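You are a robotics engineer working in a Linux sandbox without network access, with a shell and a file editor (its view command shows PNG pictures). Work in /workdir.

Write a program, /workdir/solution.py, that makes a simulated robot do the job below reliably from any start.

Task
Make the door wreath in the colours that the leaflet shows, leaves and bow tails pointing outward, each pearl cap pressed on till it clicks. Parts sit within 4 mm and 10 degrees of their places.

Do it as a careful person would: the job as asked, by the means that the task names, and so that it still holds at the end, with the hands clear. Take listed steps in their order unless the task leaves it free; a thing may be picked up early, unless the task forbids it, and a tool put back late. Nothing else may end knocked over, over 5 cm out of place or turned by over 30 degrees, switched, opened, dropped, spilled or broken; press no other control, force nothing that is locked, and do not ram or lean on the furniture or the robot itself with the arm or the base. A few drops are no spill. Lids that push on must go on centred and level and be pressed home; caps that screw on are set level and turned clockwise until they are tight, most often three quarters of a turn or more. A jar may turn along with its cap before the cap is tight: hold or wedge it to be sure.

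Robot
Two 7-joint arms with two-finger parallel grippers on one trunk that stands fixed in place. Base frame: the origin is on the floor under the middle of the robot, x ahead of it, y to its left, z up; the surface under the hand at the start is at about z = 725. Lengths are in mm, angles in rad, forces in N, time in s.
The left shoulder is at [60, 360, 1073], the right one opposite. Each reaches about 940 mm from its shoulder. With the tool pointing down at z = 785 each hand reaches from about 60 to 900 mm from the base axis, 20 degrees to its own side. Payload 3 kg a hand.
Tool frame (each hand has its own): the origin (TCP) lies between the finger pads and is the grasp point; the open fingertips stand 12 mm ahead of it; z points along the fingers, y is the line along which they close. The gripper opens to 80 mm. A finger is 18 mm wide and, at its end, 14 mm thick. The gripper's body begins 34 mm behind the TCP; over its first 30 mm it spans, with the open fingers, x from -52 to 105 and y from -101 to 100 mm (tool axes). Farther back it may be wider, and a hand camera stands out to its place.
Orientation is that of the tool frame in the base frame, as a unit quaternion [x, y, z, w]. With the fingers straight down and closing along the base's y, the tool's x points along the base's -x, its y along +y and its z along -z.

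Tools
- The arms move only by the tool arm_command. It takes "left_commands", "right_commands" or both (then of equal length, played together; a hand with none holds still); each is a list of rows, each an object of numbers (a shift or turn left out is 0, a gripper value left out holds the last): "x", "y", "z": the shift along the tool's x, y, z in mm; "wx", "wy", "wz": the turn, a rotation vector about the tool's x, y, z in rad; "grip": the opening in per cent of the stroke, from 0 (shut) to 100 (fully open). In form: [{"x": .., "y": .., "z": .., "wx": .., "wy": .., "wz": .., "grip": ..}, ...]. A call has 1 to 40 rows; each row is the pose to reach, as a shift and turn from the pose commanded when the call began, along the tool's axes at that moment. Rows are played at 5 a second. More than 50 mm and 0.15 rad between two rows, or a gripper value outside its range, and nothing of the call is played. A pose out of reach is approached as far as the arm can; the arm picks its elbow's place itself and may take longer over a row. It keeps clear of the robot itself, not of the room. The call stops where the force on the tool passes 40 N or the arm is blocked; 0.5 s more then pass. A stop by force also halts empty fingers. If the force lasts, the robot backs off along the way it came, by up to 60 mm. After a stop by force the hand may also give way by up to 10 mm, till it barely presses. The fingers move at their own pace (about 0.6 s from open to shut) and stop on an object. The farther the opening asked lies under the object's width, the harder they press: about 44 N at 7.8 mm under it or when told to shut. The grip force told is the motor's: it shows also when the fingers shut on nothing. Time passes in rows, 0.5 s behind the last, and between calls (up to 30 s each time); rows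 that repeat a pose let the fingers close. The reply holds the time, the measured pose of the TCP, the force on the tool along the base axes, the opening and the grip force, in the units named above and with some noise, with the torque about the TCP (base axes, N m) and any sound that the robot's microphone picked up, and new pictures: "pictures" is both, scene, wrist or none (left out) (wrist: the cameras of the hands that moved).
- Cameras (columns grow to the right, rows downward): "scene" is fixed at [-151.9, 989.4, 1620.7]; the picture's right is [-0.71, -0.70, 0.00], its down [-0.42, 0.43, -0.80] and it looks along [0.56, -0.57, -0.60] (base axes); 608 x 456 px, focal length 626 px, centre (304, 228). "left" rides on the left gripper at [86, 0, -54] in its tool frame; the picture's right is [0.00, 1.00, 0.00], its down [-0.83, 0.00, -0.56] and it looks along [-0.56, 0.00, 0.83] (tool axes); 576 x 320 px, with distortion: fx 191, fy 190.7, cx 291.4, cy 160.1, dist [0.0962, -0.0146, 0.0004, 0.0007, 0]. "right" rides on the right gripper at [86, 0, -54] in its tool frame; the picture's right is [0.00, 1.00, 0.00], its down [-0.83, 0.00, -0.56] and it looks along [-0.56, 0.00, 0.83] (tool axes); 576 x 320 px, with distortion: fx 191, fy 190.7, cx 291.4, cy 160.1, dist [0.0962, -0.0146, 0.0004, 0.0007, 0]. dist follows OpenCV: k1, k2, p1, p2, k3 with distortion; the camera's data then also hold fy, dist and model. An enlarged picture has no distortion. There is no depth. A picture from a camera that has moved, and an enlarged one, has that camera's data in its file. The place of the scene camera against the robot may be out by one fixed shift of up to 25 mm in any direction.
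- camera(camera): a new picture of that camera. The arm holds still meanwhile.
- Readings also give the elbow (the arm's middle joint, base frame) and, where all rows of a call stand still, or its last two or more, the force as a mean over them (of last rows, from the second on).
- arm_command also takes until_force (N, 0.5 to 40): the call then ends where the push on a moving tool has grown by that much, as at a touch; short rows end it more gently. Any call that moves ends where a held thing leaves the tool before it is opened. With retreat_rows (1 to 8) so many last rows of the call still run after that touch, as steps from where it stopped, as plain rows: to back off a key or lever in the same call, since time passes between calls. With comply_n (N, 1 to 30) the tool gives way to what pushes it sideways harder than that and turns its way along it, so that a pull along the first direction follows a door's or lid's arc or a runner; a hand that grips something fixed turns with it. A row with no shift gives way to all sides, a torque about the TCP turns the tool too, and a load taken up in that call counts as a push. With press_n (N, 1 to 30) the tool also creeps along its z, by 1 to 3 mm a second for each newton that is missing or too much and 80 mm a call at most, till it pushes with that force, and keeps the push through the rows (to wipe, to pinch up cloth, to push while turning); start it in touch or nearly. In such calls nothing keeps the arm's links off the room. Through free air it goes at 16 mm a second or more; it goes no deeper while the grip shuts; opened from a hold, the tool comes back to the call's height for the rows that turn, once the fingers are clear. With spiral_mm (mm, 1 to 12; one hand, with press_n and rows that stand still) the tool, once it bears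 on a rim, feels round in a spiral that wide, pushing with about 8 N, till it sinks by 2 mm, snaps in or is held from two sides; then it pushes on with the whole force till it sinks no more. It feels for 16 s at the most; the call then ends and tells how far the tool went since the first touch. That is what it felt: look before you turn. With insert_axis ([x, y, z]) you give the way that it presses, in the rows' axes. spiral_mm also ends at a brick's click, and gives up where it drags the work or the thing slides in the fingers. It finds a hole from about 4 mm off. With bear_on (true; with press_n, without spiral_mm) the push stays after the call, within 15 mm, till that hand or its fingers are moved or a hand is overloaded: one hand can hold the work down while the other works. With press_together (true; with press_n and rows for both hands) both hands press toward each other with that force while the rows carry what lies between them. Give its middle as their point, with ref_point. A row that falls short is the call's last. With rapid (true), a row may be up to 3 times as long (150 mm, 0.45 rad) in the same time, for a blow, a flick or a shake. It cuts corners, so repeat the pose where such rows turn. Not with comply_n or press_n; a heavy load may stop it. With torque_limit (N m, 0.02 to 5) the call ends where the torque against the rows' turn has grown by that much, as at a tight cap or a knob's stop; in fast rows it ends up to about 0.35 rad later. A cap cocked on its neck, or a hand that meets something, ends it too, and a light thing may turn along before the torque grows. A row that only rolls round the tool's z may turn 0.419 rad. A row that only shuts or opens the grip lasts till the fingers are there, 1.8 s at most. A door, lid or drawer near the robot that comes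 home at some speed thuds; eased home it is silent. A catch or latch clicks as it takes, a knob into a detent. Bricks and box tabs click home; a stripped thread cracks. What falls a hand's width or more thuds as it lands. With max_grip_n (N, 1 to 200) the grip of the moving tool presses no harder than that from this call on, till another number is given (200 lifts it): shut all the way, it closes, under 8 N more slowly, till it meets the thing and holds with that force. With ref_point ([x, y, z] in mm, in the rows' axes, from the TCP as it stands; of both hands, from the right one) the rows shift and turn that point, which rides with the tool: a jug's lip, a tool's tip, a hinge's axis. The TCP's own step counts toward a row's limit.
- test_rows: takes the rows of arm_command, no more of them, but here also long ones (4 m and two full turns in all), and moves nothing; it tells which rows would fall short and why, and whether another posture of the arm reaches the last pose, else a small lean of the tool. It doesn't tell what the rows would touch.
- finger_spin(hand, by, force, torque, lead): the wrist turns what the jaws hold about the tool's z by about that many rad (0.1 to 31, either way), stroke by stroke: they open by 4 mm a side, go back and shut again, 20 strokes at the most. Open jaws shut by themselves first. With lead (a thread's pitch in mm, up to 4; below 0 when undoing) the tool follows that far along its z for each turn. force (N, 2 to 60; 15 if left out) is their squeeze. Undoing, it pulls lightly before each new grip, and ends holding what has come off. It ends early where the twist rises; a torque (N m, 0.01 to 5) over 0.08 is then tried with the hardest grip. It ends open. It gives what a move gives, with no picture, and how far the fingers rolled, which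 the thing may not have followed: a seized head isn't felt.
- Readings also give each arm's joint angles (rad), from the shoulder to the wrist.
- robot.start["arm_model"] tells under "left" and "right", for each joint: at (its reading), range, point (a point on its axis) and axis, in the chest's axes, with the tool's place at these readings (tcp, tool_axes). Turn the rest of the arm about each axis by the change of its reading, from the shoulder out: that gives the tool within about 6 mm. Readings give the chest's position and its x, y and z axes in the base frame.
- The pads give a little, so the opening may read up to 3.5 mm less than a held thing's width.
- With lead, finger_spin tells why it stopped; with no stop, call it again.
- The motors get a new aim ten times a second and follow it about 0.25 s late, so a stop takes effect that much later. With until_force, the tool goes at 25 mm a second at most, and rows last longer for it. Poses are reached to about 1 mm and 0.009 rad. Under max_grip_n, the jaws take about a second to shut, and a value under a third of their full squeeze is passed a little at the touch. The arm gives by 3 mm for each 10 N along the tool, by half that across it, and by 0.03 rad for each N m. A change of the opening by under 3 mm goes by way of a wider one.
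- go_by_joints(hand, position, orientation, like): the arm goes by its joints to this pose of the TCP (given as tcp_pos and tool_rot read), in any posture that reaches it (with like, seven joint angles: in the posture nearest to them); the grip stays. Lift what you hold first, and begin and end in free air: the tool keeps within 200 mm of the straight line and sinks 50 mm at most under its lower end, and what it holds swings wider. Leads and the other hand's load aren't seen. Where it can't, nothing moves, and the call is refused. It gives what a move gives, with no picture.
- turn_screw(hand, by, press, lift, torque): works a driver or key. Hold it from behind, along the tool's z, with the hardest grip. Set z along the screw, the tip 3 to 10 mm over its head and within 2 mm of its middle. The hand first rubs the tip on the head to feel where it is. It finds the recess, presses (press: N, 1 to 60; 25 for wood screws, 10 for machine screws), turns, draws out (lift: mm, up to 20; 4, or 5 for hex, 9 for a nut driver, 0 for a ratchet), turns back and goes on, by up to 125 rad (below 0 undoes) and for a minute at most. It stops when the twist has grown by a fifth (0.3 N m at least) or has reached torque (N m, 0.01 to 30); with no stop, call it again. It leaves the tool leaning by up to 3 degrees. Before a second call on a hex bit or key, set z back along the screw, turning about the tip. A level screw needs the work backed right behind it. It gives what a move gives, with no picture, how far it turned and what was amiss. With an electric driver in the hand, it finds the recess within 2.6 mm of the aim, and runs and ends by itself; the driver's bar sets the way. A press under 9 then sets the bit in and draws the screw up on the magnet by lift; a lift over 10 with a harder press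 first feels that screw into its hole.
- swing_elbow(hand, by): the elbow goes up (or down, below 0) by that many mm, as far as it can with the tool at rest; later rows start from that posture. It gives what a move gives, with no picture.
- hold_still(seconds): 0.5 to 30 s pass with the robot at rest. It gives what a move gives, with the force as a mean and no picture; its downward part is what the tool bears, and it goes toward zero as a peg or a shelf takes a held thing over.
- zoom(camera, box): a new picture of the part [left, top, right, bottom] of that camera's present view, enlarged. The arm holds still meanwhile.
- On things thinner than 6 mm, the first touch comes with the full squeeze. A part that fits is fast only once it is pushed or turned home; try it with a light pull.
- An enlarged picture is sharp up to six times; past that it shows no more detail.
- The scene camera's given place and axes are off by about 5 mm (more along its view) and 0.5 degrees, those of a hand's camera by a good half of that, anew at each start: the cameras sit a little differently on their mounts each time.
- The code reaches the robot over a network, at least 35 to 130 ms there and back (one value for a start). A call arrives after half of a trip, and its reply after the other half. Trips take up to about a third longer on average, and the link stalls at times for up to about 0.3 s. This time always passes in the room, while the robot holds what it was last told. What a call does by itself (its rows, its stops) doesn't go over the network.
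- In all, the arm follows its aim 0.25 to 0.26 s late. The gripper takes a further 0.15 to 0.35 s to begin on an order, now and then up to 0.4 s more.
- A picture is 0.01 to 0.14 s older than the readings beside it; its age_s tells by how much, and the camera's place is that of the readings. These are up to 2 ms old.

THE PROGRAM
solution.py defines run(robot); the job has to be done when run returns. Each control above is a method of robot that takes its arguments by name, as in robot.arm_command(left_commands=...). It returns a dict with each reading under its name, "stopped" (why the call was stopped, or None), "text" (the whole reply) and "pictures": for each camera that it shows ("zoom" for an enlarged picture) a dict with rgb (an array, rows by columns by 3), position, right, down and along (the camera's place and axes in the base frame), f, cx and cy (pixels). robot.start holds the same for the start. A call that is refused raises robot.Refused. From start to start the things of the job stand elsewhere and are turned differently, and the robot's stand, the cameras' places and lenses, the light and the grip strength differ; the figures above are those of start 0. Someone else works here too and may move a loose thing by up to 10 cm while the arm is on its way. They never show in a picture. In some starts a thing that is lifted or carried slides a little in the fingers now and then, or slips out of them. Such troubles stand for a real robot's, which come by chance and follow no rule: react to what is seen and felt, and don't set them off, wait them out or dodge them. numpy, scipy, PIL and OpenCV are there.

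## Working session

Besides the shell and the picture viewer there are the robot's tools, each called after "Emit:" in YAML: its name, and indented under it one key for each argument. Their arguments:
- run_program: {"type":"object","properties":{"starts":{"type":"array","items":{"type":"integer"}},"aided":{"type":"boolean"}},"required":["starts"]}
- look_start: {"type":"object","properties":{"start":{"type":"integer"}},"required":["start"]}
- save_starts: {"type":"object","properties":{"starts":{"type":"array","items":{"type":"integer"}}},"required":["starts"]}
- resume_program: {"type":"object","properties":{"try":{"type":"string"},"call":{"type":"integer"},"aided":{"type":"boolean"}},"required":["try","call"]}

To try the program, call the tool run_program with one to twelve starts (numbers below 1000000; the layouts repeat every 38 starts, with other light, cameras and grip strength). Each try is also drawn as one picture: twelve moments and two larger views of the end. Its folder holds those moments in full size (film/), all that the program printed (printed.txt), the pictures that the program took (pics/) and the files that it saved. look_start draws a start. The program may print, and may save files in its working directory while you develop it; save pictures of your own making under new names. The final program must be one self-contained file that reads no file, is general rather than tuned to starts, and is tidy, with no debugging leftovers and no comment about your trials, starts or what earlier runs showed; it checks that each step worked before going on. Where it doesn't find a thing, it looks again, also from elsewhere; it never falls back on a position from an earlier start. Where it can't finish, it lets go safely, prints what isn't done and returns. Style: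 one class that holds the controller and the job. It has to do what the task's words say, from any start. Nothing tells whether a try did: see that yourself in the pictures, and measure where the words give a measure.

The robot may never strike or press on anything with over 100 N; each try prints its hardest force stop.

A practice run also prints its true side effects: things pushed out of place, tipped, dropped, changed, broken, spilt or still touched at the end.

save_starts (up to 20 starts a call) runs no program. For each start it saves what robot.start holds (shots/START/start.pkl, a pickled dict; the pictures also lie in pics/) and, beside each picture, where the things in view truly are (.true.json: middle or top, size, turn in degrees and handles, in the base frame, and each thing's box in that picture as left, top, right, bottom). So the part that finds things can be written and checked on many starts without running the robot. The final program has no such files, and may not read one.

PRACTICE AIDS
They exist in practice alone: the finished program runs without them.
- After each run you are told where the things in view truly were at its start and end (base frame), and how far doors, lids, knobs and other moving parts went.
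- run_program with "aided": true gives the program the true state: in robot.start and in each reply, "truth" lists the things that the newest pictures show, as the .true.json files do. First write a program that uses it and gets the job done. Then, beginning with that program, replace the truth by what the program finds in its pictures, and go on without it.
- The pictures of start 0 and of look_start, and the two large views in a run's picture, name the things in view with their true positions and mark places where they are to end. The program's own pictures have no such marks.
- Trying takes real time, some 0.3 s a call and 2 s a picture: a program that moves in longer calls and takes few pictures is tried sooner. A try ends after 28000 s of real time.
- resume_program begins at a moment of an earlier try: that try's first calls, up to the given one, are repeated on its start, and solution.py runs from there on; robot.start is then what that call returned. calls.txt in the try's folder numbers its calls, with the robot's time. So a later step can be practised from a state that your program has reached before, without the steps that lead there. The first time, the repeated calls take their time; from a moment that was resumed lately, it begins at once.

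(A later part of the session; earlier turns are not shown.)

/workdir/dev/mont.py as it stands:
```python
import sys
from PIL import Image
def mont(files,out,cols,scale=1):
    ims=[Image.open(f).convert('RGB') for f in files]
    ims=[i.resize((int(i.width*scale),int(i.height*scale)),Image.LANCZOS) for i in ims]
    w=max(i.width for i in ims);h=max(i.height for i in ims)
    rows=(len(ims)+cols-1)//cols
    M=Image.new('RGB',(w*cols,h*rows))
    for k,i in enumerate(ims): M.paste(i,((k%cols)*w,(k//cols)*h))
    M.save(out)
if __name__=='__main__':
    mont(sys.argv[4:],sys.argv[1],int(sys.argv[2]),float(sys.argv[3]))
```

```bash
cd /workdir; head -85 runs/009_start13/printed.txt | cut -c1-170; python3 dev/mont.py dev/m1.png 5 0.65 runs/009_start13/pics/*zoom.png
```

```text
go left [ 380  520 1020] [-0.3  0.2  0.2] [ 0.  -0.1  0.2] [ 0.02 -0.   -0.02  0.   -0.01 -0.    0.01] 2.2
no ik right [437.09 -84.46 848.87] [10.15]
go right [443. -94. 781.] [-0.2 -0.3 -0.4] [-0.  -0.1 -0.2] [ 0.  0.  0. -0.  0.  0.  0.] 3.3
at [ 450.  -104.7  753.4] F [-0.4, 0.3, 0.1] M [0.0, 0.01, 0.01] w 35.4 0.1 []
shut [ 450.1 -104.6  753.6] F [-0.1, -0.2, 0.8] M [-0.01, 0.02, 0.04] w 13.5 30.9 []
up [ 447.9 -101.7  834.4] F [0.7, -0.3, 0.3] M [0.04, 0.0, -0.02] w 13.5 30.9 []
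go right [555. -13. 849.] [-0.   0.1 -0.1] [ 0.2 -0.  -0.2] [-0.01 -0.    0.01  0.   -0.   -0.    0.01] 2.9
go right [555. -13. 792.] [-0.4  0.1  0. ] [ 0.2 -0.  -0.2] [-0.01 -0.    0.01  0.   -0.01 -0.01  0.01] 1.0
over [554.2 -12.6 792.2] F [0.1, -0.6, 0.1] M [0.01, 0.01, 0.0] w 13.5 30.4 []
target [554.6 -12.6 769.1]
in 15 [555.7 -12.9 783.8] F [0.4, 0.8, 0.8] M [0.0, -0.02, 0.0] w 13.5 31.7 []
in 12 [554.5 -13.2 780.8] F [0.3, 0.1, 0.6] M [0.02, 0.02, 0.01] w 13.5 31.2 []
in 10 [554.3 -11.9 780. ] F [-1.1, -0.4, -0.1] M [0.0, -0.01, 0.01] w 13.5 31.3 []
in 8 [554.7 -13.2 776.4] F [0.7, -0.2, -0.4] M [0.0, -0.04, -0.02] w 13.5 31.3 []
in 6 [554.  -12.3 775.8] F [0.6, -0.4, 0.2] M [0.0, -0.04, 0.01] w 13.5 31.1 []
in 4 [554.4 -12.3 772.7] F [1.2, 0.4, 0.3] M [0.01, -0.02, 0.01] w 13.5 30.8 []
in 2 [555.2 -12.1 771.1] F [0.8, 0.5, -0.5] M [-0.04, 0.02, 0.03] w 13.5 30.6 []
in 1 [554.7 -12.8 771.1] F [0.3, 1.4, 0.1] M [0.03, -0.03, 0.01] w 13.5 31.4 []
in 0 [554.6 -13.  769.5] F [1.7, 1.9, 2.7] M [0.04, -0.08, -0.02] w 13.5 30.9 []
in -1 [554.6 -13.  768.5] F [-0.2, -0.1, 2.5] M [-0.02, -0.02, -0.03] w 13.5 31.2 []
in -2 [554.9 -12.8 768.5] F [-2.1, -1.7, 6.4] M [-0.05, 0.09, -0.02] w 13.5 31.3 []
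in -3 [554.9 -12.4 768.5] F [-1.6, -3.4, 11.7] M [-0.08, 0.07, 0.01] w 13.5 31.0 []
open [554.6 -12.9 768.7] F [0.3, 0.0, 0.0] M [0.04, -0.01, 0.01] w 23.1 0.0 []
go right [ 592. -264.  862.] [-0.3 -0.4  0.2] [ 0.2 -0.1 -0.3] [ 0.02 -0.   -0.02  0.    0.01 -0.   -0.  ] 2.6
go right [ 592. -264.  792.] [ 0.1  0.  -0.1] [ 0.  -0.2 -0.1] [ 0.02 -0.   -0.02  0.    0.02 -0.   -0.01] 1.0
at [ 591.9 -264.4  763.4] F [0.2, 1.0, -0.3] M [0.01, 0.03, 0.03] w 30.4 0.1 []
shut [ 591.9 -264.4  763.5] F [-0.3, 0.1, 0.2] M [-0.03, 0.02, 0.02] w 15.0 31.1 []
up [ 590.8 -266.3  841.4] F [-0.5, 0.0, -0.2] M [0.01, 0.02, -0.03] w 15.0 30.7 []
go right [544.  31. 849.] [0.2 0.4 0. ] [-0.3 -0.2  0.3] [ 0.07  0.03 -0.07 -0.01  0.06  0.02 -0.04] 2.7
go right [544.  31. 792.] [-0.   0.2  0.4] [-0.2 -0.2  0.1] [ 0.03  0.02 -0.04 -0.    0.04  0.01 -0.02] 0.9
over [543.8  30.4 792.6] F [-0.2, -0.8, 0.3] M [-0.01, 0.01, 0.02] w 15.0 31.2 []
target [544.   30.6 769.4]
in 15 [544.3  30.3 783.6] F [0.3, 0.2, -0.7] M [0.0, 0.01, -0.02] w 15.0 30.8 []
in 12 [543.5  30.9 782.6] F [0.5, -0.3, -0.9] M [-0.03, -0.01, 0.05] w 15.0 31.0 []
in 10 [544.6  30.3 779. ] F [-0.3, -0.3, 0.5] M [-0.01, -0.01, 0.02] w 15.0 31.0 []
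in 8 [544.   30.7 777.6] F [-0.1, 0.2, -1.1] M [-0.01, -0.02, -0.01] w 15.0 31.1 []
in 6 [543.9  30.6 775.7] F [0.2, -0.4, 0.1] M [-0.03, 0.06, 0.01] w 15.0 31.1 []
in 4 [543.8  30.6 773.6] F [-0.4, 1.3, 0.4] M [-0.02, -0.01, 0.0] w 15.0 30.8 []
in 2 [544.1  30.  772.2] F [0.3, 0.2, -0.8] M [-0.01, -0.01, -0.04] w 15.0 30.8 []
in 1 [543.5  31.2 769.8] F [-0.8, 0.6, 0.3] M [0.0, -0.02, 0.0] w 15.0 31.2 []
in 0 [544.4  30.7 769.4] F [-1.2, 0.7, 1.7] M [-0.01, 0.02, 0.03] w 15.0 31.4 []
in -1 [544.4  30.6 769.3] F [-3.0, 0.2, 5.9] M [0.01, 0.05, 0.0] w 15.0 30.8 []
in -2 [544.6  30.9 769.3] F [-2.9, -1.9, 8.6] M [-0.02, 0.03, 0.04] w 15.0 30.9 []
in -3 [544.4  30.7 769.2] F [-2.8, -0.9, 15.6] M [-0.06, 0.07, 0.0] w 15.0 31.0 []
open [544.4  30.3 769.4] F [0.5, 0.2, 0.1] M [0.05, 0.01, 0.04] w 25.2 0.1 []
move right [544.4  30.3 829.4] [ 0.2  0.3 -6.2] [0. 0. 0.] [1.283, 0.705, -0.634, 1.906, 0.618, 0.728, 1.852] 79.0
go right [ 380 -520 1020] [-0.3  0.2 -0.1] [-0.1  0.   0. ] [ 0.02 -0.   -0.02  0.   -0.01 -0.    0.01] 3.9
go left [460. 473. 841.] [0.1 0.  0.5] [-0.1  0.2  0.3] [ 0.03 -0.   -0.02 -0.    0.01  0.01 -0.  ] 1.8
go left [460. 473. 771.] [ 0.1 -0.2  0.2] [-0.2  0.2 -0.3] [ 0.02 -0.   -0.01 -0.    0.03  0.01 -0.02] 1.2
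at [459.6 472.8 740.9] F [-0.3, 0.1, 0.4] M [0.01, -0.01, -0.04] w 72.0 0.1 []
shut [459.6 472.9 740.9] F [0.4, 0.9, -0.1] M [0.04, 0.01, -0.01] w 50.2 17.1 []
up [459.  472.1 821.4] F [-0.9, -0.2, 0.2] M [0.01, 0.0, -0.01] w 50.2 17.8 []
go left [666. 129. 835.] [-0.3  0.3 -0.1] [-0.  -0.2 -0.3] [ 0.01 -0.   -0.02  0.    0.01 -0.01 -0.02] 3.3
go left [666. 129. 785.] [ 0.2 -0.1  0.6] [-0.  -0.3  0. ] [ 0.02 -0.   -0.02  0.    0.02 -0.01 -0.01] 0.9
over [665.8 128.7 785.3] F [-1.0, -0.2, -0.5] M [0.01, -0.01, -0.05] w 50.2 18.2 []
target [665.8 128.5 754.9]
in 22 [665.1 128.1 776.8] F [-0.5, 0.6, 0.4] M [0.01, 0.02, -0.01] w 50.2 17.4 []
in 18 [666.4 127.6 772.2] F [0.6, 0.1, 0.4] M [-0.01, -0.01, 0.01] w 50.2 18.0 []
in 15 [665.4 129.7 770.2] F [0.5, 0.0, 0.2] M [-0.02, 0.01, -0.01] w 50.2 17.6 []
in 13 [666.8 128.7 768.4] F [0.4, -0.1, 0.7] M [-0.01, -0.03, -0.01] w 50.2 17.4 []
in 11 [665.4 128.4 765.9] F [-0.1, 0.3, -0.1] M [0.0, 0.03, 0.02] w 50.2 17.8 []
in 10 [666.5 128.1 764.6] F [-0.2, -0.1, 0.2] M [-0.01, -0.01, -0.02] w 50.2 17.6 []
in 9 [665.3 128.2 763.6] F [-0.3, 0.3, 0.0] M [-0.01, -0.01, 0.02] w 50.2 17.5 []
in 8 [666.1 128.7 762.6] F [1.0, 0.1, 0.3] M [-0.03, -0.02, -0.01] w 50.2 17.2 []
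in 6 [665.5 129.1 761. ] F [0.1, 0.6, -0.6] M [-0.03, 0.01, 0.0] w 50.2 17.7 []
in 4 [665.9 128.8 758.8] F [0.2, 0.3, -0.4] M [0.02, 0.01, 0.01] w 50.2 17.9 []
in 2 [666.4 129.6 757.7] F [-1.0, -1.1, -0.4] M [0.0, 0.01, -0.02] w 50.2 17.6 []
in 1 [665.5 128.3 756.6] F [0.8, -0.1, 0.2] M [0.0, -0.01, -0.01] w 50.2 17.4 []
in 0 [666.1 127.7 754.7] F [0.1, 1.3, 2.8] M [0.05, -0.01, 0.01] w 50.2 17.8 []
in -1 [666.  127.6 754.6] F [-0.7, 0.6, 2.5] M [0.06, -0.02, -0.01] w 50.2 17.8 []
in -2 [666.1 127.7 754.6] F [-1.1, -0.5, 6.1] M [0.05, 0.02, 0.02] w 50.2 17.5 []
in -3 [666.1 127.7 754.6] F [0.0, -0.1, 10.9] M [0.1, 0.02, -0.01] w 50.2 17.5 []
open [665.8 127.7 754.6] F [0.1, 0.7, -0.4] M [0.03, -0.04, -0.02] w 60.5 0.0 []
move left [665.8 127.7 814.6] [ 1.   2.1 -5.2] [0. 0. 0.] [0.382, 0.67, -0.019, 1.81, 0.012, 0.665, 0.66] 127.4
go left [420. 183. 842.] [0.  0.5 0.3] [0.  0.  0.1] [-0.07 -0.    0.06  0.   -0.01  0.    0.01] 2.3
go left [420. 183. 772.] [ 0.4 -0.2 -0.5] [0.  0.1 0.1] [-0.  0.  0. -0.  0.  0.  0.] 1.2
at [419.5 182.9 742.4] F [-0.2, -0.5, 0.6] M [-0.03, -0.03, 0.01] w 34.7 0.0 []
shut [419.5 182.9 742.3] F [0.1, 0.4, 0.2] M [-0.02, 0.01, 0.03] w 17.6 30.7 []
up [417.4 185.7 822.5] F [-0.6, 0.1, -0.5] M [0.0, 0.02, 0.01] w 17.6 30.9 []
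go left [665. 129. 846.] [ 0.3  0.  -0.2] [-0.1  0.   0.1] [-0.03 -0.    0.03 -0.   -0.02 -0.    0.01] 2.3
go left [665. 129. 786.] [0.2 0.3 0.4] [-0.1 -0.1  0.1] [-0.02 -0.    0.02  0.   -0.02 -0.    0.02] 1.0
over [665.5 129.1 786.4] F [0.1, -0.1, -0.2] M [-0.02, -0.02, 0.02] w 17.5 31.4 []
target [665.4 128.7 766.4]
in 12 [664.7 127.6 778.8] F [0.8, 0.2, -0.4] M [-0.02, -0.02, -0.01] w 17.5 31.5 []
in 9 [665.7 128.8 775.5] F [0.4, 1.2, 1.2] M [0.03, 0.0, 0.03] w 17.5 31.2 []
```

View /workdir/dev/m1.png

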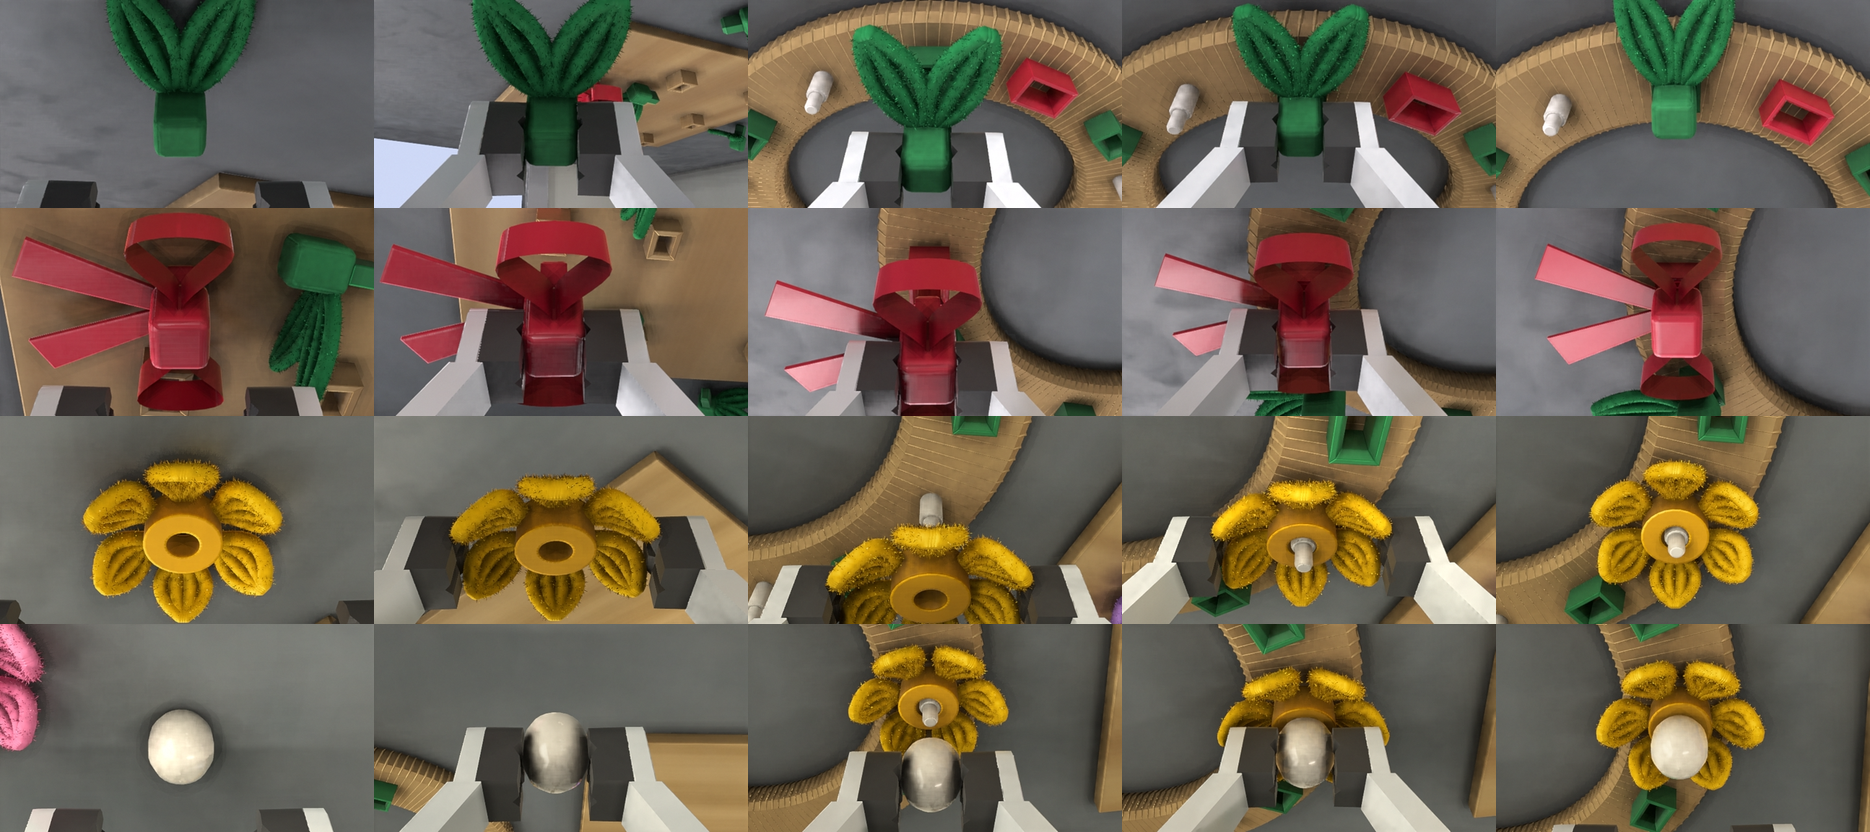

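```bash
cd /workdir; cat > dev/lay.py <<'E'
import json,numpy as np,glob
def things(s):
    out={}
    for c in('scene','left','right'):
        for t in json.load(open(f'shots/{s}/pics/000_{c}.true.json'))['things']: out[(t['name'],tuple(t['centre']))]=t
    return list(out.values())
if __name__=='__main__':
  for s in range(38):
    T=things(s);r=[t for t in T if t['name']=='wreath ring'][0];a=np.radians(r['yaw']-90)
    c=np.array(r['centre'][:2])+13.5*np.array([np.cos(a),np.sin(a)])
    F=np.array([c+100*np.array([np.cos(a+k*2*np.pi/14),np.sin(a+k*2*np.pi/14)]) for k in range(-6,7)])
    dl=np.hypot(*(F-[60,360]).T);dr=np.hypot(*(F-[60,-360]).T)
    far=[f"{t['name'][:3]}{min(np.hypot(t['centre'][0]-60,abs(t['centre'][1])-360),999):.0f}" for t in T if t is not r and np.hypot(t['centre'][0]-60,abs(t['centre'][1])-360)>790]
    odd=[f"{t['name'][:3]}/{t['tilt']}" for t in T if not(t['tilt']==0 or t['name'][0]=='l' and 20<t['tilt']<26)]
    print(s,len(T),c.round(),r['yaw'],'pegL',dl[::2].max().round(),'sockR',np.sort(dr[1::2])[-3:].round(),'bowR',dr[6].round(),'sockL',dl[1::2].max().round(),' '.join(far),'|',' '.join(odd))
E
python3 dev/lay.py; python3 dev/mont.py dev/m1.png 3 1 shots/{2,5,11,19,23,30}/pics/000_scene.png
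```

```text
0 16 [652.  36.] -89.0 pegL 774.0 sockR [729. 752. 807.] bowR 630.0 sockL 768.0  | 
1 16 [630. 135.] -90.0 pegL 712.0 sockR [757. 807. 853.] bowR 682.0 sockL 701.0 lea825 | lea/35 lea/11 pin/12 lea/6
2 16 [653. 139.] -177.0 pegL 731.0 sockR [806. 866. 868.] bowR 840.0 sockL 730.0 lea842 pea813 | lea/34 pur/2
3 16 [683.  97.] 179.0 pegL 775.0 sockR [803. 863. 865.] bowR 837.0 sockL 773.0 lea813 lea798 | yel/31 lea/90
4 16 [651.  25.] -94.0 pegL 779.0 sockR [715. 752. 802.] bowR 628.0 sockL 770.0  | pin/2 lea/90 lea/18 lea/35
5 16 [650.  33.] -89.0 pegL 774.0 sockR [725. 748. 804.] bowR 627.0 sockL 768.0  | pin/26 lea/11
6 16 [502.  86.] 73.0 pegL 617.0 sockR [674. 711. 725.] bowR 680.0 sockL 618.0 pin795 lea803 | pin/23 lea/26 lea/34
7 16 [635. 136.] -92.0 pegL 716.0 sockR [758. 814. 858.] bowR 689.0 sockL 703.0 lea822 | 
8 16 [629.  96.] -88.0 pegL 727.0 sockR [739. 774. 826.] bowR 651.0 sockL 719.0 lea817 lea795 lea865 yel795 pea795 | 
9 16 [644. 131.] -90.0 pegL 727.0 sockR [767. 813. 861.] bowR 689.0 sockL 715.0 pin853 | lea/34 yel/2 lea/34 lea/90 lea/11
10 16 [506. 141.] 103.0 pegL 595.0 sockR [725. 748. 770.] bowR 755.0 sockL 595.0 rib865 | lea/27
11 16 [665.  77.] -98.0 pegL 767.0 sockR [743. 802. 845.] bowR 677.0 sockL 752.0 pur826 | pur/11 lea/11
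12 16 [658.  79.] -91.0 pegL 760.0 sockR [750. 788. 839.] bowR 665.0 sockL 750.0 pea816 | yel/29 lea/11 pur/24
13 16 [644.  31.] -90.0 pegL 771.0 sockR [719. 745. 799.] bowR 623.0 sockL 764.0  | lea/90 lea/90 lea/90 lea/28
14 16 [550. 133.] 92.0 pegL 633.0 sockR [738. 781. 792.] bowR 772.0 sockL 640.0 lea814 | lea/90 pur/23 lea/35
15 16 [603.  -3.] -1.0 pegL 753.0 sockR [642. 721. 749.] bowR 599.0 sockL 748.0 pur791 lea809 | pin/19 lea/13 lea/6
16 16 [652.  68.] -91.0 pegL 760.0 sockR [740. 776. 827.] bowR 653.0 sockL 751.0 pur799 | lea/11 lea/34
17 16 [614. 136.] -92.0 pegL 697.0 sockR [741. 800. 843.] bowR 675.0 sockL 684.0 pur805 lea835 | lea/7 pur/2 yel/25
18 16 [590. 144.] -83.0 pegL 672.0 sockR [742. 777. 828.] bowR 654.0 sockL 665.0 lea806 pin859 | lea/6 lea/90
19 16 [702.  86.] -91.0 pegL 797.0 sockR [793. 826. 878.] bowR 703.0 sockL 786.0 pin792 yel856 | pin/10 lea/28 lea/34 pur/31 pea/84
20 16 [644.  31.] -90.0 pegL 771.0 sockR [719. 745. 799.] bowR 623.0 sockL 764.0 pur835 lea823 pea804 | yel/22 lea/75 lea/90 lea/12
21 16 [553. 136.] -80.0 pegL 640.0 sockR [712. 743. 795.] bowR 620.0 sockL 638.0 pin873 lea810 lea870 lea801 | lea/6
22 16 [656.  66.] 89.0 pegL 757.0 sockR [784. 811. 831.] bowR 815.0 sockL 765.0  | lea/6 pin/24
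23 16 [530.  31.] -77.0 pegL 667.0 sockR [639. 643. 703.] bowR 524.0 sockL 673.0 pin824 lea807 pin863 | lea/165 yel/18 rib/17
24 16 [644.  31.] -90.0 pegL 771.0 sockR [719. 745. 799.] bowR 623.0 sockL 764.0 lea805 pin796 | lea/35 yel/26
25 16 [675.  50.] 98.0 pegL 785.0 sockR [805. 806. 839.] bowR 831.0 sockL 788.0 pur803 | lea/35 lea/34 lea/35
26 16 [585.  16.] -12.0 pegL 724.0 sockR [647. 701. 745.] bowR 576.0 sockL 727.0 pin825 | lea/26 yel/17
27 16 [692. 109.] 6.0 pegL 779.0 sockR [785. 862. 886.] bowR 741.0 sockL 778.0 yel799 pin793 rib815 | pur/1 pur/3
28 16 [638. 145.] -81.0 pegL 716.0 sockR [785. 806. 862.] bowR 685.0 sockL 710.0 lea867 lea858 | lea/90 yel/18 lea/34
29 16 [528.  23.] -92.0 pegL 675.0 sockR [608. 658. 703.] bowR 534.0 sockL 672.0 pin800 lea851 pur793 | yel/23 lea/31
30 16 [452.  98.] -84.0 pegL 569.0 sockR [602. 659. 701.] bowR 534.0 sockL 570.0 lea863 yel799 | lea/27 lea/35
31 16 [678.  48.] -180.0 pegL 790.0 sockR [777. 828. 835.] bowR 800.0 sockL 791.0 lea868 | lea/35
32 16 [680.  98.] 0.0 pegL 770.0 sockR [758. 839. 870.] bowR 716.0 sockL 772.0 lea869 lea849 pea834 | pur/14
33 16 [644.  80.] -90.0 pegL 748.0 sockR [741. 778. 829.] bowR 654.0 sockL 739.0 pin875 lea798 | lea/90 pur/19 lea/35
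34 16 [624. 132.] -86.0 pegL 708.0 sockR [757. 794. 845.] bowR 671.0 sockL 700.0 lea807 yel819 | lea/11 lea/98 lea/11
35 16 [715. 111.] -89.0 pegL 800.0 sockR [819. 849. 902.] bowR 726.0 sockL 789.0 lea842 rib813 pea825 | lea/90 lea/11
36 16 [647. 130.] -92.0 pegL 729.0 sockR [765. 818. 863.] bowR 693.0 sockL 717.0 pin830 lea802 rib795 | pin/9 pur/21 lea/90
37 16 [480. 139.] 90.0 pegL 568.0 sockR [684. 743. 745.] bowR 721.0 sockL 575.0 lea800 yel797 rib790 | lea/11
```

View /workdir/dev/m1.png

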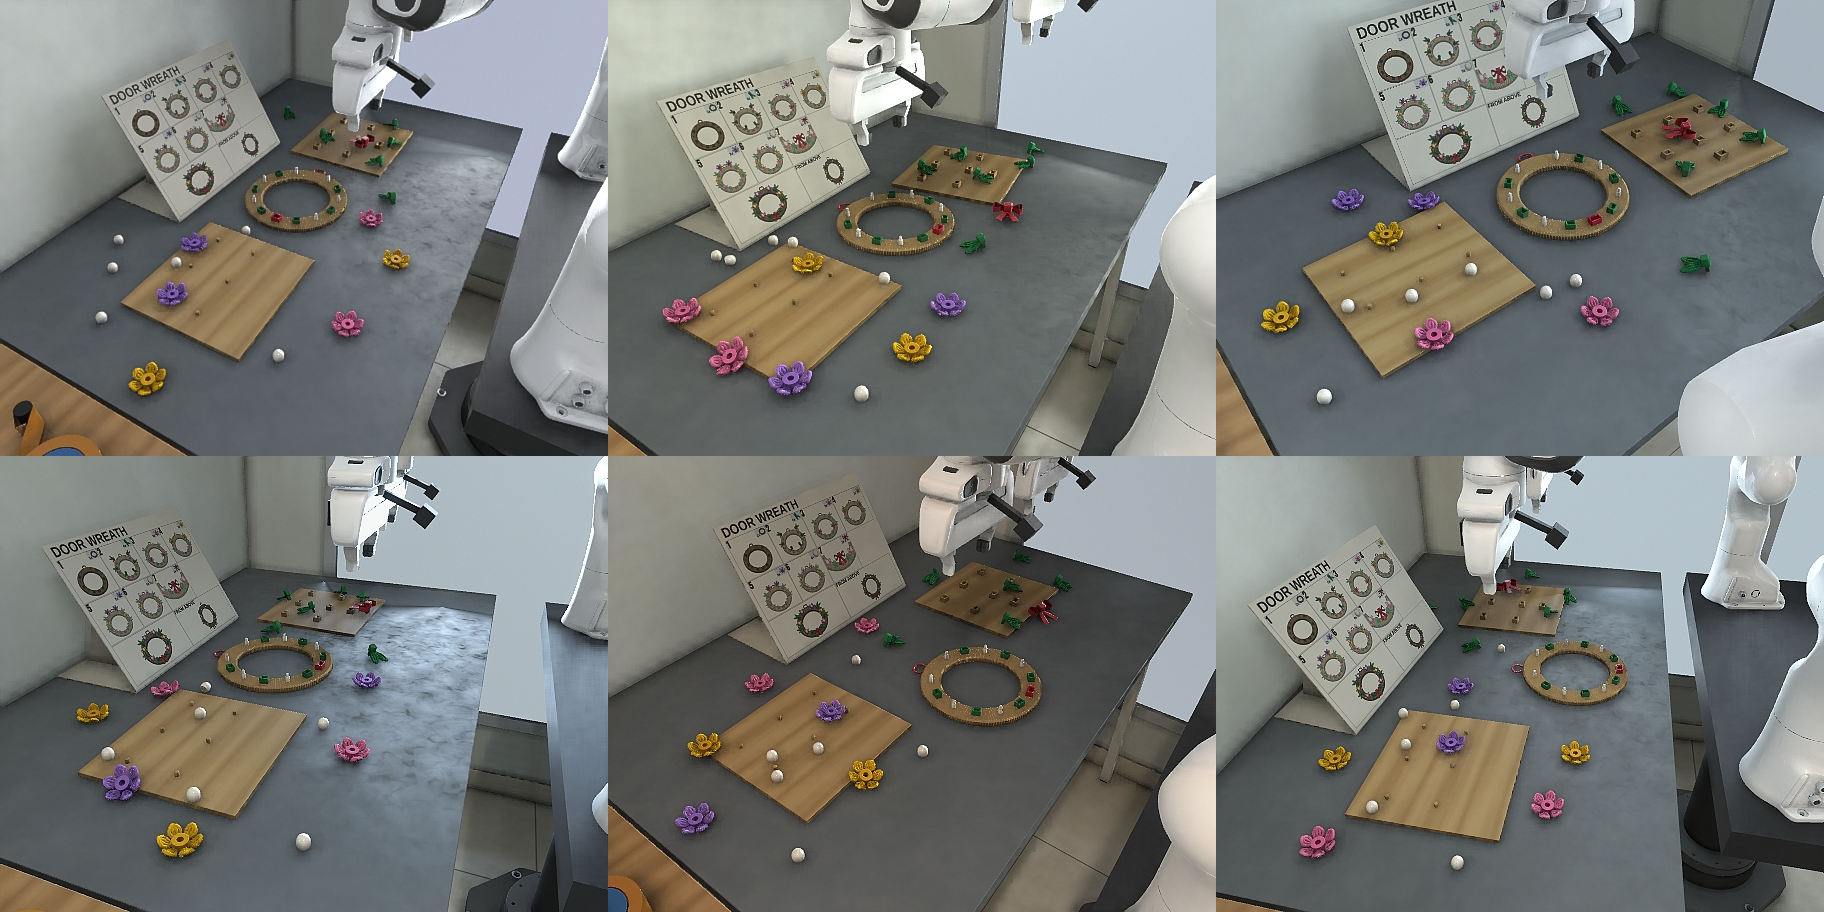

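```bash
mkdir -p /workdir/dev/src; cd /workdir; python3 - <<'E'
import pickle,numpy as np
s=pickle.load(open('shots/13/start.pkl','rb'))
print([k for k in s])
for h in('left','right'):
    m=s['arm_model'][h]
    for k,v in m.items(): print(h,k,v)
p=s['pictures']['left'];print({k:v for k,v in p.items() if k!='rgb'})
E
sed -n '1,12p' runs/009_start13/calls.txt | cut -c1-200; cat runs/009_start13/pics/$(ls runs/009_start13/pics | grep zoom.json | head -1)
```

```text
['stopped', 'text', 'clock', 'left_tcp_pos', 'left_tool_rot', 'left_contact_force', 'left_moment', 'left_grip_width', 'left_gripper_force', 'left_joint angles', 'left_elbow', 'right_tcp_pos', 'right_tool_rot', 'right_contact_force', 'right_moment', 'right_grip_width', 'right_gripper_force', 'right_joint angles', 'right_elbow', 'chest position', 'chest axes', 'pictures', 'arm_model']
left at [0.07976, 0.09215, 0.04381, 1.96978, -0.00454, 1.07984, 0.12601]
left range [[-2.86234, 2.86234], [-1.72788, 1.72788], [-2.86234, 2.86234], [0.10472, 3.03687], [-2.86234, 2.86234], [-0.57596, 3.12414], [-3.64774, 2.07694]]
left point [[60.0, 360.0, 0.0], [60.0, 360.0, 0.0], [89.0, 357.7, 314.7], [170.5, 347.5, 307.1], [545.1, 300.6, 198.8], [545.1, 300.6, 198.8], [632.4, 289.6, 91.7]]
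left axis [[0.0, 0.0, -1.0], [0.0797, 0.9968, 0.0], [-0.0917, 0.0073, -0.9958], [0.1231, 0.9924, -0.004], [-0.8749, 0.1105, 0.4716], [0.1253, 0.9921, 0.0], [0.0001, 0.0, 1.0]]
left slides [False, False, False, False, False, False, False]
left tcp [632.4, 289.6, -8.3]
left tool_axes [[-1.0, -0.0004, 0.0001], [-0.0004, 1.0, 0.0], [-0.0001, 0.0, -1.0]]
right at [0.03107, -0.04102, 0.00279, 2.29162, 0.0, 0.89082, 0.03351]
right range [[-2.86234, 2.86234], [-1.72788, 1.72788], [-2.86234, 2.86234], [0.10472, 3.03687], [-2.86234, 2.86234], [-0.57596, 3.12414], [-3.64774, 2.07694]]
right point [[60.0, -360.0, 0.0], [60.0, -360.0, 0.0], [47.1, -360.4, 315.7], [129.4, -357.6, 319.1], [479.7, -345.7, 141.9], [479.7, -345.7, 141.9], [567.7, -342.8, 34.9]]
right axis [[0.0, 0.0, 1.0], [-0.0311, 0.9995, 0.0], [-0.0409, -0.0013, 0.9992], [-0.0339, 0.9994, -0.0001], [0.7773, 0.0263, -0.6286], [-0.0339, 0.9994, -0.0001], [0.0001, -0.0001, -1.0]]
right slides [False, False, False, False, False, False, False]
right tcp [567.7, -342.8, -65.1]
right tool_axes [[-1.0, -0.0004, -0.0001], [-0.0004, 1.0, -0.0001], [0.0001, -0.0001, -1.0]]
{'position': array([ 545.4,  290. , 1119.5]), 'right': array([-2.0e-04,  1.0e+00, -1.3e-03]), 'down': array([0.8276, 0.0009, 0.5614]), 'along': array([ 0.5614, -0.0009, -0.8276]), 'f': 191.0, 'cx': 291.4, 'cy': 160.1, 'fy': 190.7, 'dist': array([ 0.0962, -0.0146,  0.0004,  0.0007,  0.    ]), 'model': 'radial', 'age_s': 0.027}
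1 2.2 s go_by_joints
2 4.2 s arm_command
3 7.5 s go_by_joints
4 8.6 s hold_still
5 8.6 s zoom
6 10.4 s arm_command
7 12.7 s arm_command
8 14.7 s arm_command
9 14.7 s zoom
10 17.6 s go_by_joints
11 18.6 s go_by_joints
12 19.6 s hold_still
{"position": [388.3, -9.1, 797.5], "right": [0.8356, 0.5495, -0.0022], "down": [0.3016, -0.4551, 0.8378], "along": [0.4592, -0.7007, -0.546], "f": 713.5, "cx": 285.9, "cy": 88.1, "age_s": 0.03}
```

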